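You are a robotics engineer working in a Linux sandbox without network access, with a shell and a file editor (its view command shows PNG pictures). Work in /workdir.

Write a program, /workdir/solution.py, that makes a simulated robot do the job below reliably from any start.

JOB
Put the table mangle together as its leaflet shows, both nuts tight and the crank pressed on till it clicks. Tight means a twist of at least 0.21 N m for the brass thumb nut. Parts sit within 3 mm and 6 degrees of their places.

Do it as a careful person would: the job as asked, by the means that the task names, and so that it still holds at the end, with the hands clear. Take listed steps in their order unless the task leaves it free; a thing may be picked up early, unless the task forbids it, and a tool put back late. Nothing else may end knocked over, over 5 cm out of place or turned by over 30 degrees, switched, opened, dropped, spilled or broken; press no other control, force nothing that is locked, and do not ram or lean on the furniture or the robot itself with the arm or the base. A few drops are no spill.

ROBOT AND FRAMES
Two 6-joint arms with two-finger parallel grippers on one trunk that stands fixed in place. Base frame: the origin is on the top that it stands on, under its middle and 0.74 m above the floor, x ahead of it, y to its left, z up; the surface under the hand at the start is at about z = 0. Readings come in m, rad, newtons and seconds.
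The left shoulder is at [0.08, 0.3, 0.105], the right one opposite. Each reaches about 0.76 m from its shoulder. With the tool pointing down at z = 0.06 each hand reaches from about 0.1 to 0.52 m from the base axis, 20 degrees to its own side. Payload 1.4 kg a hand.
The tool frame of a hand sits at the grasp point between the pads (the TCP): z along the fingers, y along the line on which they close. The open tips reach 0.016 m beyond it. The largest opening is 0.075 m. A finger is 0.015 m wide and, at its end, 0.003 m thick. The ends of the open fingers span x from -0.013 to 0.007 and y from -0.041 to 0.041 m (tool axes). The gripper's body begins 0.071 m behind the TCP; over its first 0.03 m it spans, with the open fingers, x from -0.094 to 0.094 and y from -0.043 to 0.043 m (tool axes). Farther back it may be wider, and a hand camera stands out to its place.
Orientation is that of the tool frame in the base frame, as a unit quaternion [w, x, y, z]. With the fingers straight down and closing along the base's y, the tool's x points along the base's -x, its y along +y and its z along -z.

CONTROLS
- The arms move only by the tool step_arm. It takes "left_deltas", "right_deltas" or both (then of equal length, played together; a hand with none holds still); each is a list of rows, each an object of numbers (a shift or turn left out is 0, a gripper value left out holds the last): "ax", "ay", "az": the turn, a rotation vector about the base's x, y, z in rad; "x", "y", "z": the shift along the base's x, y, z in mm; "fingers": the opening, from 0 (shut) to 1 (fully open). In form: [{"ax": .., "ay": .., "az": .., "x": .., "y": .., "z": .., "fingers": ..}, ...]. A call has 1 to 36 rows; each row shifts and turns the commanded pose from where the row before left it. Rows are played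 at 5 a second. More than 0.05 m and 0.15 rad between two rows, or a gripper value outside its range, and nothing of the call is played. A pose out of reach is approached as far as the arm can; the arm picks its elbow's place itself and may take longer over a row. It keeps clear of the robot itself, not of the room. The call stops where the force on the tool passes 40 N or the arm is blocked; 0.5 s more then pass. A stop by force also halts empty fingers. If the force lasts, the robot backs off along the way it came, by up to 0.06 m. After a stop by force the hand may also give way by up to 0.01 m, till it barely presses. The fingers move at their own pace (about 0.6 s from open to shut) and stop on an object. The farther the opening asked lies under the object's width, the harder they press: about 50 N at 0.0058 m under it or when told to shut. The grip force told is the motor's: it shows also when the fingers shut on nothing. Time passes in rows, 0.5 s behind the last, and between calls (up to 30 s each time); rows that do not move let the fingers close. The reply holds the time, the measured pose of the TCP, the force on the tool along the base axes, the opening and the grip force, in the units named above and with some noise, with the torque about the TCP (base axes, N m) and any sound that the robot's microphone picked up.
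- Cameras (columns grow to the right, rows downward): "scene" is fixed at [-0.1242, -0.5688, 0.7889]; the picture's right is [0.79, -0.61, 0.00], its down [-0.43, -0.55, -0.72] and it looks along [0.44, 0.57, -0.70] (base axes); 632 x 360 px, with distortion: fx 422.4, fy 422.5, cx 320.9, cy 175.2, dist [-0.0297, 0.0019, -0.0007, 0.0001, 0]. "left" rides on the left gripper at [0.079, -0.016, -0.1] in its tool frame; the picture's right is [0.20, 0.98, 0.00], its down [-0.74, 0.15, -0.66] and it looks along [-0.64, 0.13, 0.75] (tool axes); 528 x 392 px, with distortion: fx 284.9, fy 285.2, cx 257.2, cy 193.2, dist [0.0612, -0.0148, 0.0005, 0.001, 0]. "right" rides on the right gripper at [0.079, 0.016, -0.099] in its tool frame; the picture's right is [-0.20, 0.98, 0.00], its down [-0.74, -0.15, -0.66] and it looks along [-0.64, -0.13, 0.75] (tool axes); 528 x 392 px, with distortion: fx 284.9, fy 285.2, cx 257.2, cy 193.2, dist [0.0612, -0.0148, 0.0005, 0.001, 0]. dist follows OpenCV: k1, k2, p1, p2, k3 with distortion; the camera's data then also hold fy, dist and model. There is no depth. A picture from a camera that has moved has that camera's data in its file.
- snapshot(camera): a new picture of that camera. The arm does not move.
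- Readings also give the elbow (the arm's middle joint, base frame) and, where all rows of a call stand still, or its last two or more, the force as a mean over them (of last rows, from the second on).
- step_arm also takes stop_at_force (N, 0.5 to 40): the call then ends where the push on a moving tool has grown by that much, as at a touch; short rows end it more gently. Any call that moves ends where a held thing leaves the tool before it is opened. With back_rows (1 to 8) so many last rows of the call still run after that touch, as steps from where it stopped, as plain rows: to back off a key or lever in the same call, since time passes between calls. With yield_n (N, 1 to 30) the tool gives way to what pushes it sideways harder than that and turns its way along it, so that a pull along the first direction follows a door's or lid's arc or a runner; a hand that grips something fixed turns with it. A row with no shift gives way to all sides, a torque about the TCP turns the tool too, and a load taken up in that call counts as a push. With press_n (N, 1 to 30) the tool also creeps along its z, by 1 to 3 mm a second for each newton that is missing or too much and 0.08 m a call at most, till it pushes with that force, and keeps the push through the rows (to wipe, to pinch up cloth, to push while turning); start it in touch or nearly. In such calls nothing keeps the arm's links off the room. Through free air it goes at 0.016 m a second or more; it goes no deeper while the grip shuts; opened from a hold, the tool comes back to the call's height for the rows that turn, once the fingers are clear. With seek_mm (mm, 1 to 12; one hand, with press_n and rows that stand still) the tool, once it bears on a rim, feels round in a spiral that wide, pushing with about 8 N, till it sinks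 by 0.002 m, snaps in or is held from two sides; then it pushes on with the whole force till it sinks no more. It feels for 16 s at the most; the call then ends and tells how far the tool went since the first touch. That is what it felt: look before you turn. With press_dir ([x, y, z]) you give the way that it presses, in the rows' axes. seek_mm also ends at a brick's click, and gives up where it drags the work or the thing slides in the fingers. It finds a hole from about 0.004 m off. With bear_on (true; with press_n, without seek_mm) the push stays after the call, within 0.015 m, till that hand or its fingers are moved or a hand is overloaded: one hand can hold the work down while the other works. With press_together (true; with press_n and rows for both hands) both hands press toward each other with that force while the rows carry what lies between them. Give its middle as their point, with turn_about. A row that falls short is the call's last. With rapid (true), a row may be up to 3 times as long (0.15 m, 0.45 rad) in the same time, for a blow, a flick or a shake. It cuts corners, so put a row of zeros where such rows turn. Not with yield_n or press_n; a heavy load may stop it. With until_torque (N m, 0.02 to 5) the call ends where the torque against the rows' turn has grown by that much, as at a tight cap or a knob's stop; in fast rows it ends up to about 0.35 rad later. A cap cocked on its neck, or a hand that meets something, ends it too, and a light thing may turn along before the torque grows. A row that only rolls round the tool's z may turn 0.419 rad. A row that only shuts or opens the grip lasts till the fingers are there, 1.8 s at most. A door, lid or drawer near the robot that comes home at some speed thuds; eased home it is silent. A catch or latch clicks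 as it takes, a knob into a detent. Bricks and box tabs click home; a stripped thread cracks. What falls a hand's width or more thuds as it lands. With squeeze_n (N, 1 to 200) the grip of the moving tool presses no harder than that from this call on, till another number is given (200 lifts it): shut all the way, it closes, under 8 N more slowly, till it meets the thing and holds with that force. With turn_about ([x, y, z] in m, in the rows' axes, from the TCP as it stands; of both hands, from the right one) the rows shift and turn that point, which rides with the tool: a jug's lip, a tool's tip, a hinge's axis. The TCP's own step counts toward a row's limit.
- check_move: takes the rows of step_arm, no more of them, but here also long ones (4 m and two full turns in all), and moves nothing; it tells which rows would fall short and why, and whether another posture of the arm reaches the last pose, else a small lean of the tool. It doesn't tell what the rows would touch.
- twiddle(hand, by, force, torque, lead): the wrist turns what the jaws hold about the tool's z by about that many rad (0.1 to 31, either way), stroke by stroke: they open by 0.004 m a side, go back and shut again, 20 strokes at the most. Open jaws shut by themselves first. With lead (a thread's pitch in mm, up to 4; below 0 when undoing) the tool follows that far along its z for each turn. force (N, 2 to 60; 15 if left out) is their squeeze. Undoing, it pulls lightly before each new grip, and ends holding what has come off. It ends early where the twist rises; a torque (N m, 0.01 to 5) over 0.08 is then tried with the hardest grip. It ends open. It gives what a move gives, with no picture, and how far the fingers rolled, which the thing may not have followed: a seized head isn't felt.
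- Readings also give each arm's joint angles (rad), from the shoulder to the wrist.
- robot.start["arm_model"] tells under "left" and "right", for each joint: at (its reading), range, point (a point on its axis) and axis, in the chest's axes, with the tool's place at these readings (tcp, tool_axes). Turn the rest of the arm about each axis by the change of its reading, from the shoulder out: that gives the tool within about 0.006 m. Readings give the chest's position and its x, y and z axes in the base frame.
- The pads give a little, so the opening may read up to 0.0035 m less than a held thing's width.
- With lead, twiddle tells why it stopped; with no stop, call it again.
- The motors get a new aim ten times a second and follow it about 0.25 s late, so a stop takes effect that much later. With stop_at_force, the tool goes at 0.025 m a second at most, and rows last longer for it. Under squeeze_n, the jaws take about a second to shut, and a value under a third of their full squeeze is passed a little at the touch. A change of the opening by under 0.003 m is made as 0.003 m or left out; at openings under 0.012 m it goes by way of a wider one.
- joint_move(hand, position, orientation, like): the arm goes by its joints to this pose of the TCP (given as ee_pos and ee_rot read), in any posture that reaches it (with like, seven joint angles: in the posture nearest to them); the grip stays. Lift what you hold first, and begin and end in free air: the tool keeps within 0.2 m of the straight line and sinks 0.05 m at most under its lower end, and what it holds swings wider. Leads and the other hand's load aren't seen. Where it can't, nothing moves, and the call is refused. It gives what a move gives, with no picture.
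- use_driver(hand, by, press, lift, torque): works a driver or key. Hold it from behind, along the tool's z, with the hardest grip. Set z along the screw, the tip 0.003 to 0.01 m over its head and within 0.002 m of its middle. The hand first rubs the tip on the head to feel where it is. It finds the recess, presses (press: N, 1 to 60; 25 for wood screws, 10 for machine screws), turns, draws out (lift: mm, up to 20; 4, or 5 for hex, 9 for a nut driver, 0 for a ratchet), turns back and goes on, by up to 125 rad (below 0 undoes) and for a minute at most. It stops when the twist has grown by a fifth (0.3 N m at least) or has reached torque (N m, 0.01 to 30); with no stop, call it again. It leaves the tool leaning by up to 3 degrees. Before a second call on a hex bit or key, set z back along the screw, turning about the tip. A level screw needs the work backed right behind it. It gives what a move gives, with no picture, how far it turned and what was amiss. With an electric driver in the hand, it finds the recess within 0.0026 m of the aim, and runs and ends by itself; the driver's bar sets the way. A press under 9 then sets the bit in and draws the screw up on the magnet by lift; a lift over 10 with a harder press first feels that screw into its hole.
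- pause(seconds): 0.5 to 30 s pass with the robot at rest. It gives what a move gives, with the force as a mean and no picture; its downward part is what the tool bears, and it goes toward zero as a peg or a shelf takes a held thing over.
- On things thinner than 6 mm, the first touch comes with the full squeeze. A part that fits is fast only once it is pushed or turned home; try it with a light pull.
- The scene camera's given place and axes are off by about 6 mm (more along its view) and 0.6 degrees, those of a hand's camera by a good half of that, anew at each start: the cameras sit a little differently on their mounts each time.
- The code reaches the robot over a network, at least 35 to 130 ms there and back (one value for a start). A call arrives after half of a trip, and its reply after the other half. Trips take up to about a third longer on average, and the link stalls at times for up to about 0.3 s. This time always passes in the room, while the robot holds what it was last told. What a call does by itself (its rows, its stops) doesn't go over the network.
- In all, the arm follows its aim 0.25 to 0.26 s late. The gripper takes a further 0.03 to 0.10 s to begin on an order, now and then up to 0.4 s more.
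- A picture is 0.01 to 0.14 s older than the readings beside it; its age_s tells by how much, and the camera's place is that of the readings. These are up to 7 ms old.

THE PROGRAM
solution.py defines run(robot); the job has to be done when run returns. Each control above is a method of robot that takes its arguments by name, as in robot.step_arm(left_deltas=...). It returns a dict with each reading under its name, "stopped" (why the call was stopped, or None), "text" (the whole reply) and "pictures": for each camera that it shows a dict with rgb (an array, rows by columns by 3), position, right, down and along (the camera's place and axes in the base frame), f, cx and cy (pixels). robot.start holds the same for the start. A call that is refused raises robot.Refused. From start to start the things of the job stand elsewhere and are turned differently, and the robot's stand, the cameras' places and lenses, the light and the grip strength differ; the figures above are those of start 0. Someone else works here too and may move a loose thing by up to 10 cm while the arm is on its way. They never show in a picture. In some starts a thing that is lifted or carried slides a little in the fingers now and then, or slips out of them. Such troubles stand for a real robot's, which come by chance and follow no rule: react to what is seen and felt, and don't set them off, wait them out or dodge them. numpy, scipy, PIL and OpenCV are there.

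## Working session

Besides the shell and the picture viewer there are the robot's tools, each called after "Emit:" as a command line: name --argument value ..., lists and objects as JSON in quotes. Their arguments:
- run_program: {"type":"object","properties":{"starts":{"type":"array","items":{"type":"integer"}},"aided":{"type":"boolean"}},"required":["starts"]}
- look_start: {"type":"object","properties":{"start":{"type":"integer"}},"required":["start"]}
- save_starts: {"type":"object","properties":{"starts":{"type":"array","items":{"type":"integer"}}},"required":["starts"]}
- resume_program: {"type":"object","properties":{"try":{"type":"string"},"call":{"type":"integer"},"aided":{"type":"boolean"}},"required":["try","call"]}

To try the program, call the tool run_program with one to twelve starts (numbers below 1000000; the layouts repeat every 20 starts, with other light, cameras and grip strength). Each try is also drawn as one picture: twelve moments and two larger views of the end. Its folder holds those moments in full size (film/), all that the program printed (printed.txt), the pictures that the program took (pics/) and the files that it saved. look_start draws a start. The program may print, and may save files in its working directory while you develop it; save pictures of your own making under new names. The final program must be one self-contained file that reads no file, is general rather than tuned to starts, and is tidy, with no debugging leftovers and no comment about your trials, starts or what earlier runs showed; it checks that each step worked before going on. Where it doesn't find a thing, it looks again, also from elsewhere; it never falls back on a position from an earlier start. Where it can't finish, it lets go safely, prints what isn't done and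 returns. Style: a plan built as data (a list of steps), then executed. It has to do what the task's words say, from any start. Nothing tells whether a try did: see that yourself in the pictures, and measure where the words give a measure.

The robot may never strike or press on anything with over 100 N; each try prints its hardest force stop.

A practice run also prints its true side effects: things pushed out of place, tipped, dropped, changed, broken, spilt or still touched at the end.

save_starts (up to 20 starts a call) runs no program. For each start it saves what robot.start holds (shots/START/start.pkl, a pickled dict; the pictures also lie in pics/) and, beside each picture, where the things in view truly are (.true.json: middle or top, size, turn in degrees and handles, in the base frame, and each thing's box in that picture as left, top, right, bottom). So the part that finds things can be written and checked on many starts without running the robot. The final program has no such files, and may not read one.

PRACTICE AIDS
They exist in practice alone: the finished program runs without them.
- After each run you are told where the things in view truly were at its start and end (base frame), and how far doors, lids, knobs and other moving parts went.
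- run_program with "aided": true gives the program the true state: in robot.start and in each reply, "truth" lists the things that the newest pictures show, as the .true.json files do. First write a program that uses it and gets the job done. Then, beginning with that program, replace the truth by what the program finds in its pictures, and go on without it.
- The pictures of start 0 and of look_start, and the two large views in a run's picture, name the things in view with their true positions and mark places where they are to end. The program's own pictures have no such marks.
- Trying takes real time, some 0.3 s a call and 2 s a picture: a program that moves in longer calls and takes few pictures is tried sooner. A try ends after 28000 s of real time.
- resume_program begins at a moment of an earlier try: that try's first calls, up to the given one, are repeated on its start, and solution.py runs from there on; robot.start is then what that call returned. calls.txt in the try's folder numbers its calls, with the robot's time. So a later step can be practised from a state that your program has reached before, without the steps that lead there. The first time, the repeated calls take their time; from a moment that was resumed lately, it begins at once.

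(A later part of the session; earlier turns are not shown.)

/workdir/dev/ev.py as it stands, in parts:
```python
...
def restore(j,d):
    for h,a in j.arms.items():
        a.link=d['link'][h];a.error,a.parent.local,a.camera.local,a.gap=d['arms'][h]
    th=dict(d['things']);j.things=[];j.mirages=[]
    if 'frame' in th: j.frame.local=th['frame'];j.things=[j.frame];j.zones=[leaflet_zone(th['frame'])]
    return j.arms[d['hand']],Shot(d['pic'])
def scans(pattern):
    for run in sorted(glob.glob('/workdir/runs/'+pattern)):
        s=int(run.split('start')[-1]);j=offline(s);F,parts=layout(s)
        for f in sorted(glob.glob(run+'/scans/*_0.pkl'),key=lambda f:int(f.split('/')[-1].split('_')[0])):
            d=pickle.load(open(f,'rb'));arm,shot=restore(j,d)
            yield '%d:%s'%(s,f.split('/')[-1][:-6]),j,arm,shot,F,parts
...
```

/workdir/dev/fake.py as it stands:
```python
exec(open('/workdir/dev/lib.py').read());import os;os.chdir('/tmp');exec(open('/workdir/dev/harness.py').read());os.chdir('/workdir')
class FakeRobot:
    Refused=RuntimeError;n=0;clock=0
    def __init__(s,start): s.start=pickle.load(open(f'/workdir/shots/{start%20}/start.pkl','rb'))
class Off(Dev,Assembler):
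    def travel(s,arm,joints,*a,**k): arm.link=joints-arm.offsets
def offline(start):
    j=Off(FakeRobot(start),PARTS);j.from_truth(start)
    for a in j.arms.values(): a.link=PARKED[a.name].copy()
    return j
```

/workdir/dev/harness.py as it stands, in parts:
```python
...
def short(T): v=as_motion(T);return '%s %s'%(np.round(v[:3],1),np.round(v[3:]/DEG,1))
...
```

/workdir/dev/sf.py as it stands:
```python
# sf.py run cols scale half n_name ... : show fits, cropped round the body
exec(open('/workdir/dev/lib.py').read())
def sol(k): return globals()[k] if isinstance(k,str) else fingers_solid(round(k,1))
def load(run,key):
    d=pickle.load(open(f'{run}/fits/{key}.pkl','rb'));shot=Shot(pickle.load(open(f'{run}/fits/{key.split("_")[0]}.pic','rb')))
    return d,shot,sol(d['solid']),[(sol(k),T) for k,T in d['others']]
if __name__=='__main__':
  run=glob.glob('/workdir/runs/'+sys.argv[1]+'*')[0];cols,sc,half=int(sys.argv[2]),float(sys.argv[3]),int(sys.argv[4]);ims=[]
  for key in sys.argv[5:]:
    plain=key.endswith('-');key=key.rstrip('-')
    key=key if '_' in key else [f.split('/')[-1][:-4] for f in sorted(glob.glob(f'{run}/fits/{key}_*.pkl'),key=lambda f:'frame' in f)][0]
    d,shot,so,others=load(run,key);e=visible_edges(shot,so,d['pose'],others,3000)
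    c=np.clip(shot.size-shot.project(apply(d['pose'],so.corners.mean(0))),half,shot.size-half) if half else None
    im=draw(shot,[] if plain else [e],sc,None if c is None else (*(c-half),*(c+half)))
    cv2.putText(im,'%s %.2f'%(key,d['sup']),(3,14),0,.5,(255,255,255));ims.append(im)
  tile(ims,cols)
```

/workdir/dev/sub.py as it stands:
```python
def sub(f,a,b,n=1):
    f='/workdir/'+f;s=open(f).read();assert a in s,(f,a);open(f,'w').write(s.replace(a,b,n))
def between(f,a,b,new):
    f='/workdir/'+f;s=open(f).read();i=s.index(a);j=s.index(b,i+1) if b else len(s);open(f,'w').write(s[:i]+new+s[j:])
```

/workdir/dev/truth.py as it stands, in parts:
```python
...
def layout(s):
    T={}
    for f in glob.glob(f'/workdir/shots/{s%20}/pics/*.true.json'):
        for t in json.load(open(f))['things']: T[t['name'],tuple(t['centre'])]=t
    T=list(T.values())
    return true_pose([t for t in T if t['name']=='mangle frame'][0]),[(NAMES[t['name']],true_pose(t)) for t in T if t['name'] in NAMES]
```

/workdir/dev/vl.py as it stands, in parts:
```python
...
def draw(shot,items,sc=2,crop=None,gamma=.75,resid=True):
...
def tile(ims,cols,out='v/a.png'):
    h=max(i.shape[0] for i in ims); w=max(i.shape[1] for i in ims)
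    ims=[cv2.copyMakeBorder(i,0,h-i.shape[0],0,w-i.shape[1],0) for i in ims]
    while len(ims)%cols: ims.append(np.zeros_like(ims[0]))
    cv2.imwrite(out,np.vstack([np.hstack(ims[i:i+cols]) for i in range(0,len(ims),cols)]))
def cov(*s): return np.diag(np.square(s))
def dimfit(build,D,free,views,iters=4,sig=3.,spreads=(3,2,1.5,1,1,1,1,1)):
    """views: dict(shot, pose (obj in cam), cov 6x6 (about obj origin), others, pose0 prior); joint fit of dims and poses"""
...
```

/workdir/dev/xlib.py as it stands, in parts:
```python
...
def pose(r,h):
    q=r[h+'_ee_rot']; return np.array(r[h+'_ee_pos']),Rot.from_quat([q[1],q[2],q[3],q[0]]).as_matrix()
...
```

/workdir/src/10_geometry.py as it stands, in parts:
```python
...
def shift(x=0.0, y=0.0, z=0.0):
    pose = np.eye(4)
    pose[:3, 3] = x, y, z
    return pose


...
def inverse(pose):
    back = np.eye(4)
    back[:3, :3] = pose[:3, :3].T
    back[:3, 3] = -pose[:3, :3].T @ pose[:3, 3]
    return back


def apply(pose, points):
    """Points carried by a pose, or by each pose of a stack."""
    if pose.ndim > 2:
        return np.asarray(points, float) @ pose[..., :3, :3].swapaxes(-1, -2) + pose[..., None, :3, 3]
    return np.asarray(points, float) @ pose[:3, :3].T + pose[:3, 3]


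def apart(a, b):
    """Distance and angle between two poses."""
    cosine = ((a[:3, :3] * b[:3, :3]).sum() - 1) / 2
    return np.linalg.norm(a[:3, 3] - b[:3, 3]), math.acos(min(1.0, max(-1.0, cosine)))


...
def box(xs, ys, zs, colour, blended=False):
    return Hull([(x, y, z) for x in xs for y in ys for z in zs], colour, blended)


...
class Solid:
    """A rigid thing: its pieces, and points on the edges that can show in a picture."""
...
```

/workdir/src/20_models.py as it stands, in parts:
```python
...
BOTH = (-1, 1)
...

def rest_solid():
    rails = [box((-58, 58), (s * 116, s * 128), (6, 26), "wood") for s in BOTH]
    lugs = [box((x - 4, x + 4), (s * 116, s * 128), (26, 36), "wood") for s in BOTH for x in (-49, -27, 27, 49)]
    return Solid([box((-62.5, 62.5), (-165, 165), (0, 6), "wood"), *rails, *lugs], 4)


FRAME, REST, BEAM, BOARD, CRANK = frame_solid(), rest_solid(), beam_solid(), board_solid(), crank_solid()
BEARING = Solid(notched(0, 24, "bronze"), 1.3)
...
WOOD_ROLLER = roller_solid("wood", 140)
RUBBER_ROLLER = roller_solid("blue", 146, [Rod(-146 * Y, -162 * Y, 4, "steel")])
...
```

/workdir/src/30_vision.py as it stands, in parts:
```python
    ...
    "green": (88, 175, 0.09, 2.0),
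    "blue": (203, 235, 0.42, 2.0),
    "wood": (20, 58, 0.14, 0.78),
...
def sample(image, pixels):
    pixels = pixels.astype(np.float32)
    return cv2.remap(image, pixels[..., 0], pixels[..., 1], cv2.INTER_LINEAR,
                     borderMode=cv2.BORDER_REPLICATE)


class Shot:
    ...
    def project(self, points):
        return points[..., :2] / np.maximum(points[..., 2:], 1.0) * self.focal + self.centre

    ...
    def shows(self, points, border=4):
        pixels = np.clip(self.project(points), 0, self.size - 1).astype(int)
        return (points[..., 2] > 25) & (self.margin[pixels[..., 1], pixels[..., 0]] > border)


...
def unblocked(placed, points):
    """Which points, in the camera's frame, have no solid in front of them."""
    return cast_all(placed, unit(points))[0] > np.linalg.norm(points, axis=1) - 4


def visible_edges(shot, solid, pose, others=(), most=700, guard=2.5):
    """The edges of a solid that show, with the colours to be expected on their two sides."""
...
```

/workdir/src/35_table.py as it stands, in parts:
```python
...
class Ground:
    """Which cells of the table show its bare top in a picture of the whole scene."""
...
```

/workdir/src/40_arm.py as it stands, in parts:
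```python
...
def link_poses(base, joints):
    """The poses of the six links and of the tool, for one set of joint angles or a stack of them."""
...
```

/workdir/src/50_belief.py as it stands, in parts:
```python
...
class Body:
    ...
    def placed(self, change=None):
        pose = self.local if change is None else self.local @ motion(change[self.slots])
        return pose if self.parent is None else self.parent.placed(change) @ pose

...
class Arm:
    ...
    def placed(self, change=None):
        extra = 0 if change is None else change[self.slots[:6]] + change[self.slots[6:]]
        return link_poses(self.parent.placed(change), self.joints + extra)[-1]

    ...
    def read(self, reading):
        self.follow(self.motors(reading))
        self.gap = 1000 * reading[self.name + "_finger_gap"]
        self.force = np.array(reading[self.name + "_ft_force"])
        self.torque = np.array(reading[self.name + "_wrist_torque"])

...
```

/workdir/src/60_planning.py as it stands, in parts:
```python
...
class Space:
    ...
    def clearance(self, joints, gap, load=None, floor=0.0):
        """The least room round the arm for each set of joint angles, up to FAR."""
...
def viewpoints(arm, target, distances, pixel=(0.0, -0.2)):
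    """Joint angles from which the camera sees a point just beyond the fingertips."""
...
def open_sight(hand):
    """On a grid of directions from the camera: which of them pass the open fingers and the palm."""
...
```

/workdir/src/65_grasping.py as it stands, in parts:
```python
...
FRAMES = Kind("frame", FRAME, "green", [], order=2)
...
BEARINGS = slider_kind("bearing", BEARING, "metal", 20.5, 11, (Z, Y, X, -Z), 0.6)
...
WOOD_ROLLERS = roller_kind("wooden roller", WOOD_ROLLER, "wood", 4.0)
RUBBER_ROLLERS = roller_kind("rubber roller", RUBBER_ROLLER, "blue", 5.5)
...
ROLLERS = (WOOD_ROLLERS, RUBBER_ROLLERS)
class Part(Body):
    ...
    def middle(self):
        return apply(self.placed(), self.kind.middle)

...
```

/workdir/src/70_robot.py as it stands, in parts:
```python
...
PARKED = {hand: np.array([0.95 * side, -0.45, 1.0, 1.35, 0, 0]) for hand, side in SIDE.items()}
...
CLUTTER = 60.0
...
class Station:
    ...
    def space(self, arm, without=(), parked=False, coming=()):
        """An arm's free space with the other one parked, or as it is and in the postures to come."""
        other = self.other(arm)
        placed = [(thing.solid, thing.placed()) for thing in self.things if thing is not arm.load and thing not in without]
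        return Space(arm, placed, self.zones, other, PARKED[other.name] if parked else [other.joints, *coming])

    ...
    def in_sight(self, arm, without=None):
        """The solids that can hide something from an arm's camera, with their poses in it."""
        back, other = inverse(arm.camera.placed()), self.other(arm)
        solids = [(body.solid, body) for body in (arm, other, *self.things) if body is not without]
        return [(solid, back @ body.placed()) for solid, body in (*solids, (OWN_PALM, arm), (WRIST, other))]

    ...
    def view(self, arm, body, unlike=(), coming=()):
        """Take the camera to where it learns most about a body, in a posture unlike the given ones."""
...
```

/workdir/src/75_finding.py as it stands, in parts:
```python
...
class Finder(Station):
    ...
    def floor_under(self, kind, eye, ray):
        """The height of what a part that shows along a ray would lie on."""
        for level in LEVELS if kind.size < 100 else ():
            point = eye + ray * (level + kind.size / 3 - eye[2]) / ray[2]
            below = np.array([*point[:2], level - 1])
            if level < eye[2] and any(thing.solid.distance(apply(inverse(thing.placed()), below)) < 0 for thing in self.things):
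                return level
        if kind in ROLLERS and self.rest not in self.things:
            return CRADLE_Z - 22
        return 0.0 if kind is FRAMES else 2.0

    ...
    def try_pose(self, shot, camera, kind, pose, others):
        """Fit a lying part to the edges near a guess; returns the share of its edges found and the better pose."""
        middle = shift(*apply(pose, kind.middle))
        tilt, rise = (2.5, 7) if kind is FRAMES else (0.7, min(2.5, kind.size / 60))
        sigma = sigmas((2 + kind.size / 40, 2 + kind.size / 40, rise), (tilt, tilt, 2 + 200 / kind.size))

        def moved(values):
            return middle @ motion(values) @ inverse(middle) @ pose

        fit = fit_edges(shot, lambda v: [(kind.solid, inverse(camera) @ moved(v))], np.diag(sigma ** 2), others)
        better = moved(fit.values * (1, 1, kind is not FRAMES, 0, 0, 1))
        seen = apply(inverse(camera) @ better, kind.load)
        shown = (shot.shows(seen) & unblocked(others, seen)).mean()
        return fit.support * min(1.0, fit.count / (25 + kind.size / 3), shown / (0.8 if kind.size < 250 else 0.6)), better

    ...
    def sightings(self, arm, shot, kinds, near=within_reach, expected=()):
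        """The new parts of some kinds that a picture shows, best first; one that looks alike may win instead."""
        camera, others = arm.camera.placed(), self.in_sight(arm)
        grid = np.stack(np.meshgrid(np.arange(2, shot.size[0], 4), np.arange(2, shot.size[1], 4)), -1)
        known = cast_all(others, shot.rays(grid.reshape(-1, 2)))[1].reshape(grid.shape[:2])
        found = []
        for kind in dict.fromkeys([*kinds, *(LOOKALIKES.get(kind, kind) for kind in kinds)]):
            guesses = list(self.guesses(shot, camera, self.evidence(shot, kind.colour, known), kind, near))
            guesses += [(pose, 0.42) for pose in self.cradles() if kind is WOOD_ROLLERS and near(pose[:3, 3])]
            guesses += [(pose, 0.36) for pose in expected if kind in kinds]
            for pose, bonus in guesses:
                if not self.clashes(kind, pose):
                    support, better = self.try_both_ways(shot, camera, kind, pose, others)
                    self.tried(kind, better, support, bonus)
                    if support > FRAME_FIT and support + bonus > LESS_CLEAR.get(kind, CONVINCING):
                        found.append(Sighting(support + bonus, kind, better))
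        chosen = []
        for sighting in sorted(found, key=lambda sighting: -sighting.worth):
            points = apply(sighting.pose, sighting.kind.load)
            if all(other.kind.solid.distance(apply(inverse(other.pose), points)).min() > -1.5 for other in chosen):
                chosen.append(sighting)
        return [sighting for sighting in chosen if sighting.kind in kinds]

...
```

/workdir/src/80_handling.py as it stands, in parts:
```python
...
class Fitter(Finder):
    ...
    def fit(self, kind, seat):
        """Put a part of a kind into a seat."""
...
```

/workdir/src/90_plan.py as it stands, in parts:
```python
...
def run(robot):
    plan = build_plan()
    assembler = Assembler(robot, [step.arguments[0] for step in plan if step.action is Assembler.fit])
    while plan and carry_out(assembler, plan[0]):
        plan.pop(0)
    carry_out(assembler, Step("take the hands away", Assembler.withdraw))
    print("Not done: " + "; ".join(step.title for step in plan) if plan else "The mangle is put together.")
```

View /workdir/v/a.png

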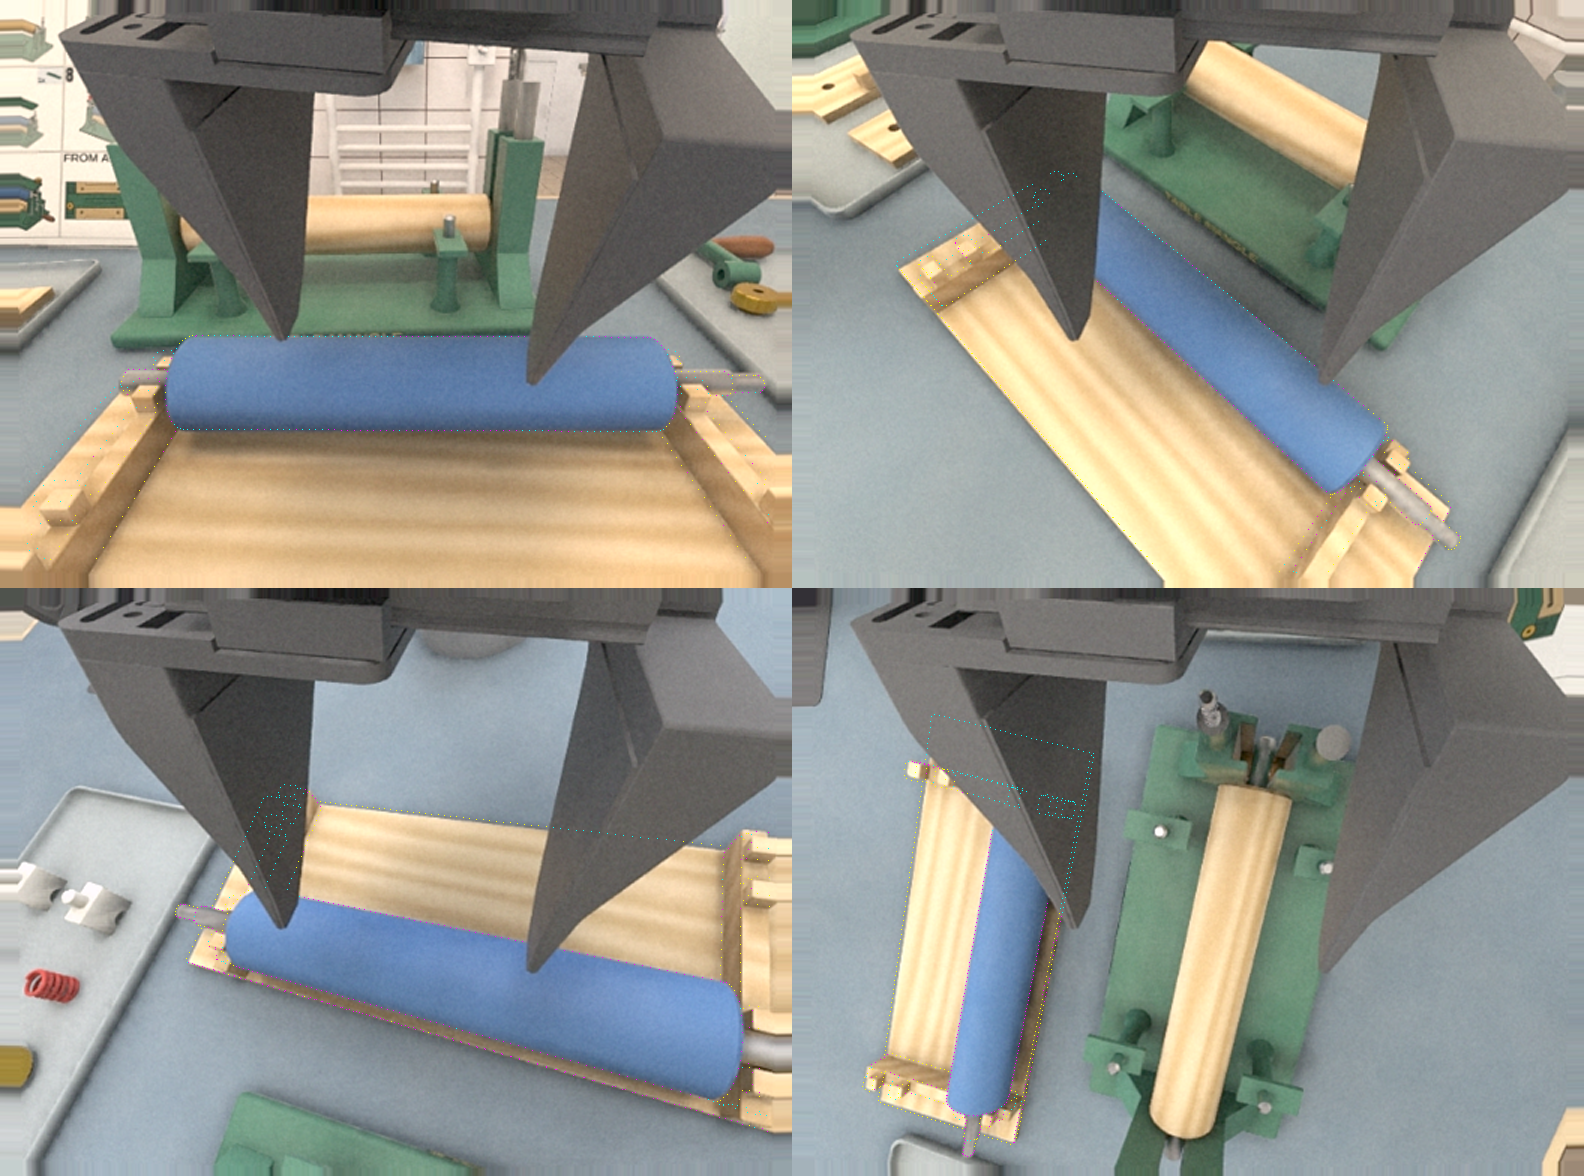

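```bash
cd /workdir && cat > /tmp/t.py <<'E'
exec(open('/workdir/dev/ev.py').read().split("if __name__")[0])
from scipy.optimize import minimize
data=[]
for tag,j,arm,shot,F,parts in scans('02[12]_*'):
    if j.frame not in j.things or int(tag.split(':')[1])>(90 if tag[:3]!='11:' else 290): continue
    camera,others=arm.camera.placed(),j.in_sight(arm);T=[j.frame.local@inverse(F)@T for k,T in parts if k is RUBBER_ROLLERS][0]
    sup,P=j.try_pose(shot,camera,RUBBER_ROLLERS,T,others)
    if sup>.33:
        e=visible_edges(shot,RUBBER_ROLLER,inverse(camera)@P,others);m=(e.owners==0)&(np.abs(e.points[:,1])<100)
        s=np.where(e.inner[m]=='blue',-1,1)[:,None];a=sample(shot.hsv,(e.pixels[m]+2*s*e.normals[m])[None])[0]
        g=Ground.cells.reshape(-1,3);g=apply(inverse(camera),g);g=g[shot.shows(g)&unblocked(others,g)];h=sample(shot.hsv,shot.project(g)[None])[0];h=h[(np.abs(h[:,0]-212)<18)&(h[:,2]>70)]
        print(tag,'edge sat',np.percentile(a[:,1],[10,50,90]).round(2),'hue',np.percentile(a[:,0],[5,95]).round(),'table sat',np.percentile(h[:,1],[25,50,70]).round(2),'hue %.0f'%np.median(h[:,0]))
E
export OMP_NUM_THREADS=1; python3 /tmp/t.py | awk 'NR%2==0' | head -30; grep -n "def dimfit" -A28 dev/vl.py; cat dev/frfit.py
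```

```text
0:47 edge sat [0.39 0.4  0.45] hue [213. 217.] table sat [0.13 0.14 0.16] hue 200
11:55 edge sat [0.43 0.45 0.48] hue [215. 219.] table sat [0.14 0.15 0.16] hue 202
11:64 edge sat [0.37 0.41 0.45] hue [213. 221.] table sat [0.13 0.45 0.49] hue 213
16:51 edge sat [0.42 0.43 0.45] hue [212. 215.] table sat [0.12 0.13 0.43] hue 198
16:67 edge sat [0.45 0.46 0.49] hue [212. 217.] table sat [0.12 0.13 0.13] hue 198
5:53 edge sat [0.36 0.45 0.49] hue [214. 222.] table sat [0.13 0.14 0.15] hue 201
5:74 edge sat [0.46 0.48 0.49] hue [214. 219.] table sat [0.17 0.18 0.19] hue 205
11:50 edge sat [0.46 0.48 0.51] hue [215. 219.] table sat [0.15 0.16 0.17] hue 204
11:87 edge sat [0.46 0.47 0.48] hue [218. 219.] table sat [0.2  0.22 0.23] hue 208
11:202 edge sat [0.34 0.4  0.43] hue [213. 222.] table sat [0.44 0.48 0.5 ] hue 216
11:255 edge sat [0.41 0.43 0.44] hue [212. 217.] table sat [0.11 0.32 0.46] hue 213
11:261 edge sat [0.43 0.45 0.46] hue [213. 218.] table sat [0.12 0.13 0.14] hue 197
11:265 edge sat [0.27 0.38 0.43] hue [211. 224.] table sat [0.46 0.49 0.51] hue 216
11:269 edge sat [0.36 0.41 0.44] hue [212. 219.] table sat [0.45 0.48 0.49] hue 215
11:273 edge sat [0.39 0.41 0.44] hue [211. 218.] table sat [0.45 0.47 0.49] hue 214
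11:277 edge sat [0.41 0.48 0.51] hue [215. 220.] table sat [0.17 0.18 0.2 ] hue 210
11:284 edge sat [0.46 0.48 0.49] hue [216. 220.] table sat [0.15 0.17 0.18] hue 208
16:46 edge sat [0.43 0.44 0.47] hue [213. 216.] table sat [0.14 0.16 0.17] hue 200
16:54 edge sat [0.43 0.44 0.46] hue [217. 219.] table sat [0.11 0.12 0.13] hue 196
16:65 edge sat [0.43 0.49 0.51] hue [215. 218.] table sat [0.15 0.16 0.17] hue 205
2:47 edge sat [0.41 0.46 0.51] hue [212. 217.] table sat [0.47 0.49 0.52] hue 214
2:66 edge sat [0.4  0.43 0.47] hue [212. 218.] table sat [0.3  0.47 0.5 ] hue 213
2:80 edge sat [0.42 0.46 0.49] hue [212. 216.] table sat [0.12 0.13 0.14] hue 199
5:60 edge sat [0.4  0.43 0.45] hue [212. 219.] table sat [0.3  0.47 0.5 ] hue 214
5:79 edge sat [0.42 0.45 0.48] hue [213. 220.] table sat [0.48 0.5  0.53] hue 215
24:def dimfit(build,D,free,views,iters=4,sig=3.,spreads=(3,2,1.5,1,1,1,1,1)):
25-    """views: dict(shot, pose (obj in cam), cov 6x6 (about obj origin), others, pose0 prior); joint fit of dims and poses"""
26-    D=dict(D);D0=dict(D)
27-    for it in range(iters):
28-        S=build(D);Sp=[build({**D,k:D[k]+.01}) for k in free];A=[];n=len(free);N=n+6*len(views)
29-        H=np.zeros((N,N));b=np.zeros(N);sup=[]
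30-        for vi,v in enumerate(views):
31-            sh=v['shot'];T=v['pose'];Sv=S;Spv=Sp
32-            if 'wrap' in v: Sv=v['wrap'](S);Spv=[v['wrap'](q) for q in Sp]
33-            e=visible_edges(sh,Sv,T,v.get('others',()),2000)
34-            if len(e.points)<5: continue
35-            J=np.zeros((len(e.points),N))
36-            for k,q in enumerate(Spv):
37-                P=e.points.copy()
38-                for o in np.unique(e.owners):
39-                    a,c=Sv.pieces[o].corners,q.pieces[o].corners
40-                    if np.abs(a-c).max()<1e-9: continue
41-                    m=e.owners==o
42-                    if isinstance(Sv.pieces[o],Rod):
43-                        M=np.linalg.lstsq(np.c_[a,np.ones(len(a))],c,rcond=None)[0];P[m]=np.c_[P[m],np.ones(m.sum())]@M
44-                    else:
45-                        ii,jj=np.triu_indices(len(a),1);sd=a[jj]-a[ii];t=((P[m][:,None]-a[ii])*sd).sum(2)/np.maximum((sd*sd).sum(1),1e-9)
46-                        dd=np.linalg.norm(a[ii]+np.clip(t,0,1)[...,None]*sd-P[m][:,None],axis=2);bb=dd.argmin(1);t=t[np.arange(len(bb)),bb][:,None]
47-                        P[m]=c[ii[bb]]*(1-t)+c[jj[bb]]*t
48-                J[:,k]=((sh.project(apply(T,P))-e.pixels)*e.normals).sum(1)/.01
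49-            for k in range(6):
50-                J[:,n+6*vi+k]=((sh.project(apply(T@motion(np.eye(6)[k]*1e-4),e.points))-e.pixels)*e.normals).sum(1)/1e-4
51-            pl,pk=edge_profiles(sh,e,8);sp=spreads[it];t,w=pick_peaks(pl,pk,np.zeros(len(pl)),sp*1.2);sup.append((w*(abs(t)<1)).mean());w=w/(1+(t/(.7*sp))**2)/.5
52-            H+=J.T@(J*w[:,None]);b+=J.T@(w*t)
exec(open('/workdir/dev/sf.py').read().split("if __name__")[0])
src=open('/workdir/dev/vl.py').read();exec(src[src.index('def dimfit'):])
D=dict(top=14.4,bead=6.2,bx=77.5,by=145,ci=14.1,co=30.6,yi=112.3,yo=135.6,pt=122.8,lip=6.6,lt=3.3,lz=50,gx=55,gz=47,gt=0.01,pr=6.1,ptop=156.2,sr=2.85,sx=22.5,s0=32.2,s1=71.9,sw=8.75,sb=62.7,st=66.8,px=48.2,py=75,pinr=3.55,pint=79.6,leg=6.9)
def build(D):
    g=type('o',(),D);top,bead=g.top,g.bead;a,b=g.bx-bead,g.by-bead
    P=[box((-a,a),(-b,b),(0,top),'green',True)]
    for s in BOTH:
        P+=[Rod((s*a,-b,top-bead),(s*a,b,top-bead),bead,'green',True),Rod((-a,s*b,top-bead),(a,s*b,top-bead),bead,'green',True),
            box((-g.ci,g.ci),(s*g.yi,s*g.yo),(top,g.lz),'green'),Rod((-s*g.sx,s*124,g.ptop),(-s*g.sx,s*124,182),g.sr,'steel')]
        for t in BOTH:
            pil,pin=np.array([t*g.sx,s*124,0]),np.array([t*g.px,s*g.py,0])
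            P+=[box((t*g.ci,t*g.co),(s*g.yi,s*g.yo),(top,g.pt),'green'),box((t*g.lip,t*g.ci),(s*g.yi,s*(g.yi+g.lt)),(g.lz,g.pt),'green'),box((t*g.lip,t*g.ci),(s*(g.yo-g.lt),s*g.yo),(g.lz,g.pt),'green'),
                prism([(t*g.co,top),(t*g.gx,top),(t*g.co,g.gz)],(s*(g.yi+g.gt),s*(g.yo-g.gt)),'green'),Rod(pil+g.pt*Z,pil+g.ptop*Z,g.pr,'steel'),
                box((t*g.s0,t*g.s1),(s*(g.py-g.sw),s*(g.py+g.sw)),(g.sb,g.st),'green'),Rod(pin+g.st*Z,pin+g.pint*Z,g.pinr,'steel'),Rod(pin+top*Z,pin+g.sb*Z,g.leg,'green',True)]
    return Solid(P,3.5)
V=[]
for run,ns in (('012_start0',(21,24,27,29,31,34,37,39,42,44,66,68,70,72,80)),('012_start2',(20,23,25,28,30,33,36,38,41,43,56,58,60))):
    for n in ns:
        d,shot,so,others=load('/workdir/runs/'+run,f'{n}_frame');V.append(dict(shot=shot,pose=d['pose'],others=others,cov=cov(5,5,5,.03,.03,.03)))
D=dimfit(build,D,list(D),V,5,spreads=(2.5,2,1.5,1.2,1,1))
S=build(D);pickle.dump((D,[v['pose'] for v in V]),open('/tmp/fr.pkl','wb'))
tile([draw(V[k]['shot'],[visible_edges(V[k]['shot'],S,V[k]['pose'],V[k]['others'],3000)],2.2,(80,60,450,392)) for k in (3,8,21,24)],2)
```

```bash
cd /workdir && sed -i 's/"blue": (203, 235, 0.42, 2.0)/"blue": (205, 235, 0.30, 2.0)/' src/30_vision.py && sed -n 52,61p dev/vl.py && cat > /tmp/t.py <<'E'
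exec(open('/workdir/dev/ev.py').read().split("if __name__")[0])
src=open('/workdir/dev/vl.py').read();exec(src[src.index('def dimfit'):])
D=dict(w=62.5,l=165,t=6,rx=58,r0=116,r1=128,rt=26,lt=36,a0=23,a1=31,b0=45,b1=53)
def build(D):
    g=type('o',(),D)
    rails = [box((-g.rx, g.rx), (s * g.r0, s * g.r1), (g.t, g.rt), "wood") for s in BOTH]
    lugs = [box((t*a,t*b), (s * g.r0, s * g.r1), (g.rt, g.lt), "wood") for s in BOTH for t in BOTH for a,b in ((g.a0,g.a1),(g.b0,g.b1))]
    return Solid([box((-g.w, g.w), (-g.l, g.l), (0, g.t), "wood"), *rails, *lugs], 2.5)
V=[]
for tag,j,arm,shot,F,parts in scans('02[12]_*'):
    n=int(tag.split(':')[1])
    if j.frame not in j.things or n>(90 if tag[:3]!='11:' else 290): continue
    camera,others=arm.camera.placed(),j.in_sight(arm);T=[j.frame.local@inverse(F)@T for k,T in parts if k is RUBBER_ROLLERS][0]
    sup,P=j.try_pose(shot,camera,RUBBER_ROLLERS,T,others);back=inverse(camera)
    if sup>.55 and apart(P,T)[0]<8:
        others+=[(RUBBER_ROLLER,back@P)]+[(WOOD_ROLLER,back@P@shift(-76))]*(n<230)
        V.append(dict(shot=shot,pose=back@P@shift(-38,0,-32),others=others,cov=cov(1.5,3,1.,.004,.01,.005)))
print(len(V))
D=dimfit(build,D,list(D),V,6,spreads=(3,2.5,2,1.5,1.2,1,1))
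S=build(D)
tile([draw(V[k]['shot'],[visible_edges(V[k]['shot'],S,V[k]['pose'],V[k]['others'],3000)],1.4) for k in (3,8,12,15)],2)
E
export OMP_NUM_THREADS=1; python3 /tmp/t.py
```

```text
            H+=J.T@(J*w[:,None]);b+=J.T@(w*t)
        for vi,v in enumerate(views):
            s=slice(n+6*vi,n+6*vi+6);Pi=np.linalg.inv(v['cov']);H[s,s]+=Pi;b[s]-=Pi@as_motion(inverse(v.setdefault('pose0',v['pose']))@v['pose'])
        for k,f in enumerate(free): H[k,k]+=1/sig**2;b[k]-=(D[f]-D0[f])/sig**2
        x=np.linalg.solve(H,b)
        for k,f in enumerate(free): D[f]+=x[k]
        for vi,v in enumerate(views): v['pose']=v['pose']@motion(x[n+6*vi:n+6*vi+6])
    sd=np.sqrt(np.diag(np.linalg.inv(H)))
    print('support',np.round(sup,2));print(' '.join(f'{f}={D[f]:.2f}({sd[k]:.2f})' for k,f in enumerate(free)))
    return D
43
support [0.73 0.84 0.65 0.7  0.75 0.73 0.79 0.73 0.82 0.66 0.74 0.8  0.77 0.66 0.78 0.7  0.83 0.68 0.66 0.83 0.79 0.72 0.82 0.81 0.83 0.78 0.78 0.83 0.74 0.79 0.69 0.79 0.88
 0.84 0.79 0.8  0.71 0.82 0.79 0.64 0.65 0.86 0.74]
w=64.26(0.04) l=168.68(0.10) t=0.29(0.06) rx=59.79(0.08) r0=121.97(0.08) r1=131.73(0.09) rt=20.67(0.06) lt=31.01(0.07) a0=23.84(0.03) a1=31.63(0.06) b0=46.17(0.05) b1=53.98(0.05)
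```

View /workdir/v/a.png

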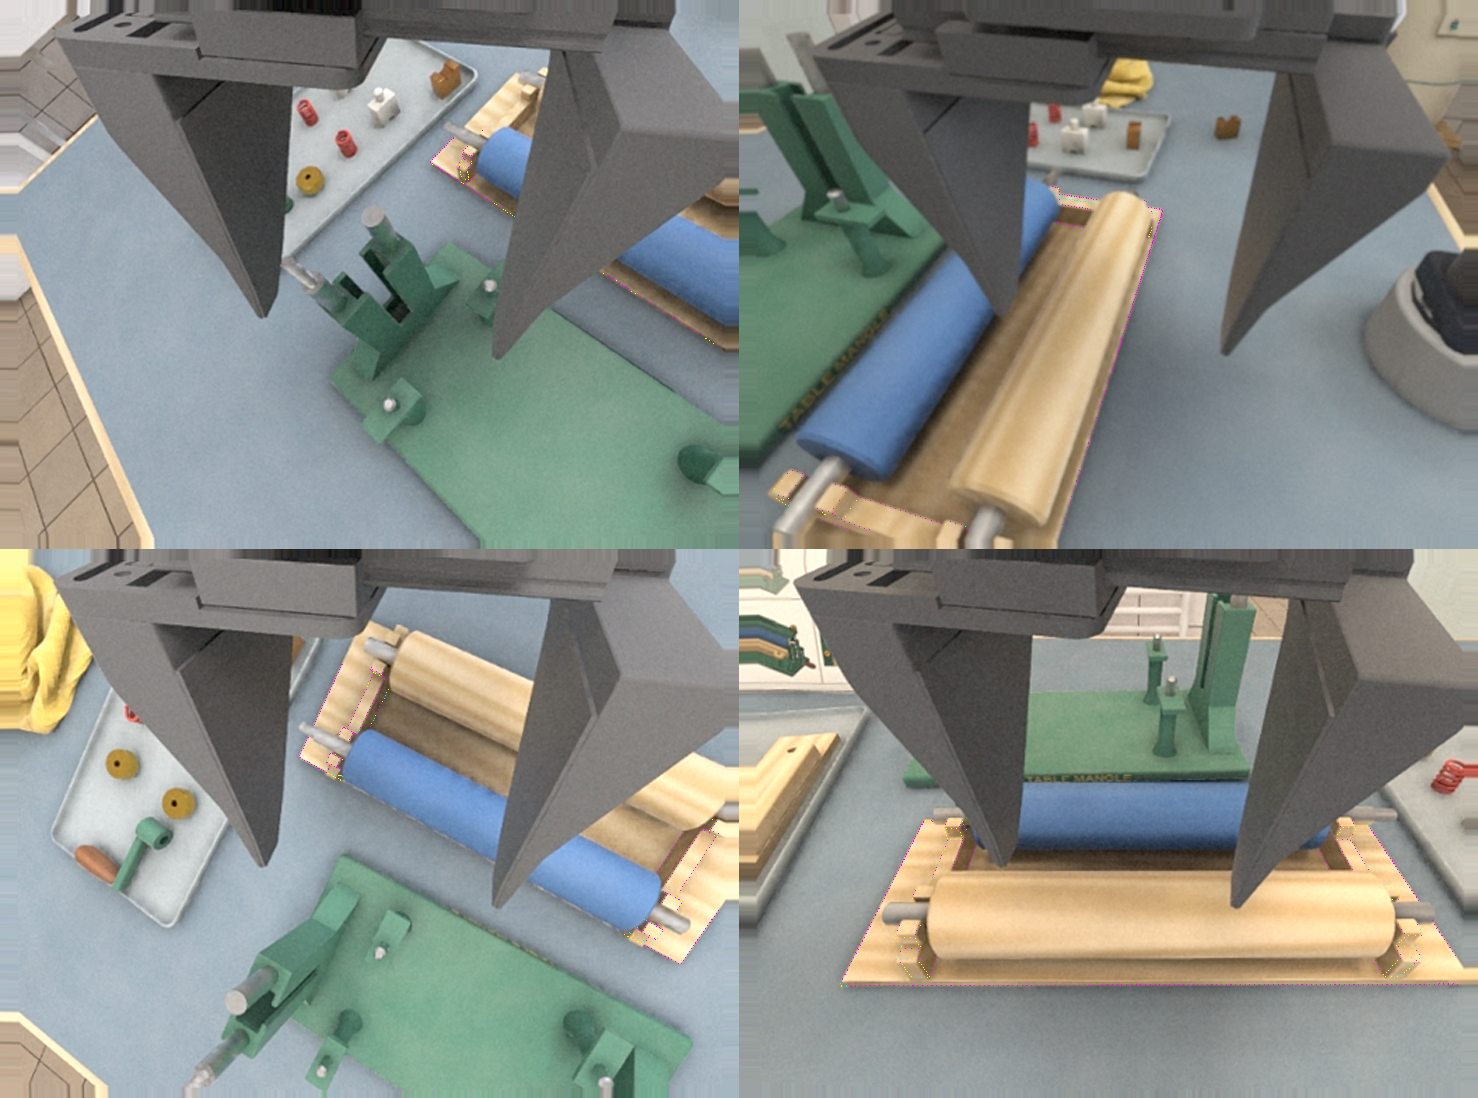

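```bash
cd /workdir && cat > /tmp/e.py <<'E'
exec(open('/workdir/dev/sub.py').read())
between('src/20_models.py','def rest_solid','FRAME, REST','''def rest_solid():
    rails = [box((-58.4, 58.4), (s * 119.2, s * 128.7), (6, 26), "wood") for s in BOTH]
    lugs = [box((x - 3.8, x + 3.8), (s * 119.2, s * 128.7), (26, 36), "wood") for s in BOTH for x in (-49, -27, 27, 49)]
    return Solid([box((-62.7, 62.7), (-165, 165), (5.3, 6), "wood"), *rails, *lugs], 4)


''')
F='src/75_finding.py'
sub(F,'level - 1])','level - 0.3])')
sub(F,'if kind is WOOD_ROLLERS and near(pose[:3, 3])]','if kind in ROLLERS and near(pose[:3, 3])]')
sub(F,'''        better = moved(fit.values * (1, 1, kind is not FRAMES, 0, 0, 1))
''','''        ray = middle[:3, 3] + fit.values[:3] - camera[:3, 3]
        better = moved(np.r_[fit.values[:3] - ray * fit.values[2] / min(ray[2], -60), 0, 0, fit.values[5]])
''')
E
python3 /tmp/e.py; sed -n '/STEP 7/,/TROUBLE/p' runs/022_start11/log.txt | grep -v "^      play" | cut -c1-150 | sed -n '70,200p' | grep -v "frame sup" | head -50; cat > dev/ck.py <<'E'
exec(open('/workdir/dev/fake.py').read())
def ck(run,k):
    j=Off.__new__(Off);j.robot=FakeRobot(int(run.split('start')[-1]));j.restore(f'/workdir/runs/{run}/ck_{k}.pkl');return j
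E
cat > /tmp/t.py <<'E'
exec(open('/workdir/dev/ck.py').read())
j=ck('022_start5',5);p=[p for p in j.parts if p.kind is BEARINGS and not p.seat][0];print(short(p.placed()),p.middle)
arm=j.arms['right'];q=viewpoints(arm,p.middle,(160,210,270,340));sp=j.space(arm);c=sp.clearance(q[::5],75,floor=CLUTTER);print(len(q),(c>18).mean(),np.percentile(c,[50,90,99]))
print(j.view(arm,p))
E
python3 /tmp/t.py; grep -B3 -A12 "STEP 5" runs/022_start5/log.txt | cut -c1-150
```

```text
    #309 l rubber roller sup 0.40 n 70 fit [-0.1  0.1 -0.3] [-0.3 -0.   0. ] d 128
    #312 l rubber roller sup 0.41 n 70 fit [-0.1  0.1 -0.2] [-0.2 -0.  -0. ] d 128
    #313 r rubber roller sup 0.31 n 230 fit [ 0.6 -0.3 -0.2] [-0.1 -0.   0.1] d 264
    #315 l rubber roller sup 0.41 n 70 fit [-0.1 -0.1 -0.2] [-0.1 -0.  -0. ] d 128
    #316 r rubber roller sup 0.31 n 230 fit [ 0.5 -1.   0. ] [-0.3  0.   0.2] d 263
  #320 t671 above left off [ 0.8 -6.9 17. ] [-2.8 -1.5 -1.2] F [-4.8  5.3 -2.2] gap 43.5 W 6.00
  #321 t675 work left off [ 3.5 -7.1 19.5] [-3.3 -2.6 -1. ] F [-6.   4.1 -2.7] gap 43.5 W 6.00
  #322 t678 work left off [ 4.6 -6.5 17.8] [-3.  -2.4 -0.3] F [0.1 1.4 0.5] gap 43.5 W 6.00
    #324 l rubber roller sup 0.41 n 79 fit [-0.1  0.   0.3] [-4.9 -0.1 -0.2] d 127
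    #325 r rubber roller sup 0.33 n 221 fit [ 0.   2.8 -0.7] [-0.2  0.  -0.1] d 265
    #327 l rubber roller sup 0.27 n 86 fit [-0.1 -0.7  1. ] [-0.1  0.  -0. ] d 127
    #328 r rubber roller sup 0.26 n 232 fit [ 0.6 -1.7  0.4] [-0.4 -0.   0.5] d 265
  #332 t687 above left off [ 3.  -5.6 11.1] [-2.  -1.7 -0.7] F [-4.1  3.7 -2. ] gap 43.5 W 5.84
  #333 t690 work left off [ 4.2 -5.1 16.6] [-2.8 -2.5 -0.4] F [-1.8  1.2  4. ] gap 43.5 W 5.84
  #334 t694 work left off [ 4.5 -4.7 14.8] [-2.7 -2.3  0.3] F [-1.9  0.9  0.7] gap 43.5 W 5.84
    #336 l rubber roller sup 0.35 n 95 fit [-0.1 -0.1  0.8] [-6.1 -0.1 -0.1] d 127
    #337 r rubber roller sup 0.30 n 210 fit [1.  3.4 0.3] [-0.5 -0.   0.1] d 267
    #339 l rubber roller sup 0.23 n 94 fit [-0.1 -0.5  0.5] [-0.1  0.  -0. ] d 126
    #340 r rubber roller sup 0.21 n 230 fit [ 1.7  4.9 -1.8] [-0.1 -0.1  0.4] d 267
  #344 t703 above left off [ 3.9 -4.2 10.2] [-3.6 -1.9 -1.1] F [-3.9  2.3 -0.6] gap 43.5 W 5.84
  #345 t706 work left off [ 3.6 -4.8 16.7] [-4.3 -2.3 -1. ] F [-0.9  0.8  4.1] gap 43.5 W 5.84
  #346 t710 work left off [ 3.5 -5.1 15.8] [-3.8 -2.5 -0.6] F [-3.7  0.5 -0.8] gap 43.5 W 5.84
    #348 l rubber roller sup 0.35 n 105 fit [-0.1  0.2  0. ] [-4.6  0.   0. ] d 127
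    #349 r rubber roller sup 0.31 n 212 fit [ 0.9  2.6 -0.5] [-0.5 -0.   0.2] d 268
   #350 t713 SAYS ['left hand out of reach, approached as far as the arm can: row 3 (row 3: joint 6 at its end (1 is at the shoulder); short by 0.003 
    #351 l rubber roller sup 0.35 n 105 fit [-0.1  0.4 -0.5] [ 0.   0.  -0.1] d 126
    #352 r rubber roller sup 0.31 n 213 fit [ 0.8  2.5 -0.4] [-0.2 -0.   0.1] d 269
   #353 t715 SAYS ['left hand out of reach, approached as far as the arm can: row 2 (row 2: joint 6 at its end (1 is at the shoulder); short by 0.004 
   #354 t716 SAYS ['left hand out of reach, approached as far as the arm can: row 2 (row 2: joint 6 at its end (1 is at the shoulder); short by 0.004 
   #355 t717 SAYS ['left hand out of reach, approached as far as the arm can: row 2 (row 2: joint 6 at its end (1 is at the shoulder); short by 0.004 
   #356 t718 SAYS ['left hand out of reach, approached as far as the arm can: row 2 (row 2: joint 6 at its end (1 is at the shoulder); short by 0.004 
  #356 t718 above left off [4.1 0.1 9.8] [-2.7 -1.4 -1. ] F [-5.2  1.1  0.6] gap 43.5 W 5.84
   #357 t720 SAYS ['left hand out of reach, approached as far as the arm can: row 10 (row 10: joint 6 at its end (1 is at the shoulder); short by 0.00
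  #357 t720 work left off [ 4.1  0.5 17.8] [-1.4 -2.2 -0.1] F [-8.1  2.   7.2] gap 43.5 W 5.84
  #358 t724 work left off [ 4.1  0.6 13.5] [-0.8 -2.   0.9] F [-6.7  2.1 10.1] gap 43.5 W 5.84
    #360 l rubber roller sup 0.30 n 118 fit [ 0.2 -0.2  1.2] [-7.5  0.1  0.1] d 126
    #361 r rubber roller sup 0.29 n 210 fit [1.4 2.4 0.3] [-1.2  0.   0.6] d 270
    #363 l rubber roller sup 0.25 n 116 fit [ 0.3 -1.   1.3] [-1.   0.3 -0.5] d 126
    #364 r rubber roller sup 0.08 n 223 fit [ 0.3 -0.2  0.2] [ 0.  -0.   0.1] d 270
  #368 t734 above left off [ 5.8 -0.4  4.8] [-4.1 -1.3 -1.7] F [-5.5  0.5  4. ] gap 43.9 W 5.91
  #369 t736 work left off [ 6.1 -0.6 13.4] [-4.4 -2.1 -1.9] F [-6.6 -1.   7.2] gap 43.9 W 5.91
  #370 t740 work left off [ 6.1 -0.4 12.9] [-3.9 -2.4 -1.6] F [-5.4 -2.8  8.6] gap 43.9 W 5.91
    #372 l rubber roller sup 0.24 n 122 fit [ 0.4 -0.6  1.4] [-2.3  0.   0. ] d 126
    #373 r rubber roller sup 0.32 n 204 fit [ 2.1  5.  -0.8] [-5.9  0.5  0.7] d 270
    #375 l rubber roller sup 0.23 n 128 fit [0.3 1.1 0.2] [ 0.5 -0.4  0.8] d 124
    #376 r rubber roller sup 0.10 n 206 fit [ 0.6 -0.2  0.2] [-0.1 -0.1  0.2] d 269
  #380 t752 above left off [ 2.1 -0.5  5.1] [-5.6 -0.4 -3.8] F [-6.9 -1.5  3.9] gap 44.2 W 6.03
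  #381 t755 work left off [ 2.1 -0.6 13.6] [-5.5 -0.9 -3.9] F [-9.8  0.   6. ] gap 44.2 W 6.03
  #382 t759 work left off [ 2.  -0.6 13.6] [-5.3 -1.3 -3.9] F [-5.4 -3.1  9.7] gap 44.2 W 6.03
    #384 l rubber roller sup 0.21 n 127 fit [ 0.   0.1 -0.2] [ 2.4 -0.1  0.1] d 124
[ 166.2 -303.9   25. ] [  45.6 -174.1    0. ] [ 166.23 -303.89   12.07]
1380 0.0 [-52.16 -28.3  -10.28]
False
    #140 r bearing sup 0.78 n 19 fit [0.  0.2 1.1] [0.  0.1 0.8] d 314
  REL seat True bearing [  -0. -124.   35.] [   0.1    0.  -179.7]
CHECKPOINT 5 call 140 t 329
STEP 5 fit the left bearing #140 t329
      play #141 l 23 off [ 1.6 -2.6  1. ] dq [-0.18 -0.42  0.32 -0.37  0.75 -0.03] push [ 1 -1  1  1  1  1] c [ 0.39 -0.09  0.34 -0.25 -0.18  0.13] w 
      play #142 l 1 off [-1.3  1.7  0.2] dq [-0.13 -0.19  0.4  -0.45 -0.85  0.06] push [ 1  1 -1  1 -1  1] c [ 0.26 -0.08  0.32 -0.18 -0.05  0.13] w [
TROUBLE #142 fit the left bearing: no way to bring the bearing to its place 
 Traceback (most recent call last):
  File "solution.py", line 2220, in fit
    self.confirm(part, part.seat is None and self.insert(self.bring(part, seat), seat))
                                                         ~~~~~~~~~~^^^^^^^^^^^^
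  File "solution.py", line 2204, in bring
    pick, place, final = self.plan_moves(part, seat)
                         ~~~~~~~~~~~~~~~^^^^^^^^^^^^
  File "solution.py", line 2170, in plan_moves
    raise Trouble(f"no way to bring the {part.name} to its place")
```

```bash
cd /workdir && cat > /tmp/t.py <<'E'
exec(open('/workdir/dev/ck.py').read())
j=ck('022_start5',5);arm=j.arms['right'];j.arms['left'].link=PARKED['left'].copy();sp=j.space(arm)
for tgt in ((161,-303,12),(130,-330,12),(120,-380,12),(62,-420,12),(100,-200,12),(200,-300,12),(250,-300,12),(550,-100,12),(550,-500,12)):
  out=[]
  for px in ((0,-.2),(0,-.5),(-.6,-.35),(.6,-.35),(-.65,0),(.65,0),(0,.2)):
    q=viewpoints(arm,np.array(tgt),(160,210,270,340),px);c=sp.clearance(q[::3],75,floor=CLUTTER);ok=q[::3][c>18]
    d=np.linalg.norm((link_poses(arm.parent.local,ok)[-1]@arm.camera.local)[:,:3,3]-tgt,axis=1) if len(ok) else [0]
    out.append('%3d/%3.0f'%(len(ok),min(d)))
  print(tgt,*out)
print('\n'.join(''.join('.#'[int(v)] for v in row[::2]) for row in open_sight('right').T[::4]))
print([(s,tuple(T[:2,3].round())) for s in range(20) for k,T in layout(s)[1] if k is BEARINGS and T[0,3]<190])
E
export OMP_NUM_THREADS=1; python3 /tmp/t.py | sed 's/np.float64//g'
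```

```text
(161, -303, 12)   0/  0   3/210  61/210  46/210  97/270  52/270   1/340
(130, -330, 12)   0/  0   0/  0  32/210  23/210  78/270  41/270   0/  0
(120, -380, 12)   0/  0   1/210  50/210  41/210  89/270  50/270   0/  0
(62, -420, 12)   0/  0   4/210  46/210  38/210  72/270  47/210   1/270
(100, -200, 12)   0/  0   3/210  46/210  23/210  61/270  23/270   2/270
(200, -300, 12)   9/210  25/210 100/210  74/210 133/210  74/210  11/270
(250, -300, 12)  40/210  64/210 182/210 134/210 170/210 110/210  45/270
(550, -100, 12)  84/270 140/210 159/210 114/210 108/210  83/210  33/270
(550, -500, 12) 101/210 168/210 206/210 152/210 152/210 104/210  48/270
..............................................
..##########################################..
..##########################################..
..##########################################..
..##########################################..
..##########################################..
..##########################......##########..
..###########.....##########........########..
..##########.......##########.........######..
..########.........##########............###..
..#######..........##########.................
..#####............###########................
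..###..............#####......................
..##..........................................
..............................................
..............................................
..............................................
[(3, ((64.0), (-136.0))), (3, ((185.0), (-204.0))), (4, ((65.0), (-453.0))), (5, ((161.0), (-303.0))), (6, ((154.0), (-276.0))), (7, ((145.0), (-227.0))), (7, ((123.0), (-177.0))), (9, ((127.0), (-430.0))), (11, ((156.0), (-339.0))), (13, ((120.0), (-473.0))), (14, ((154.0), (-305.0))), (15, ((148.0), (-294.0))), (17, ((129.0), (-425.0))), (18, ((102.0), (-426.0))), (19, ((154.0), (-452.0)))]
```

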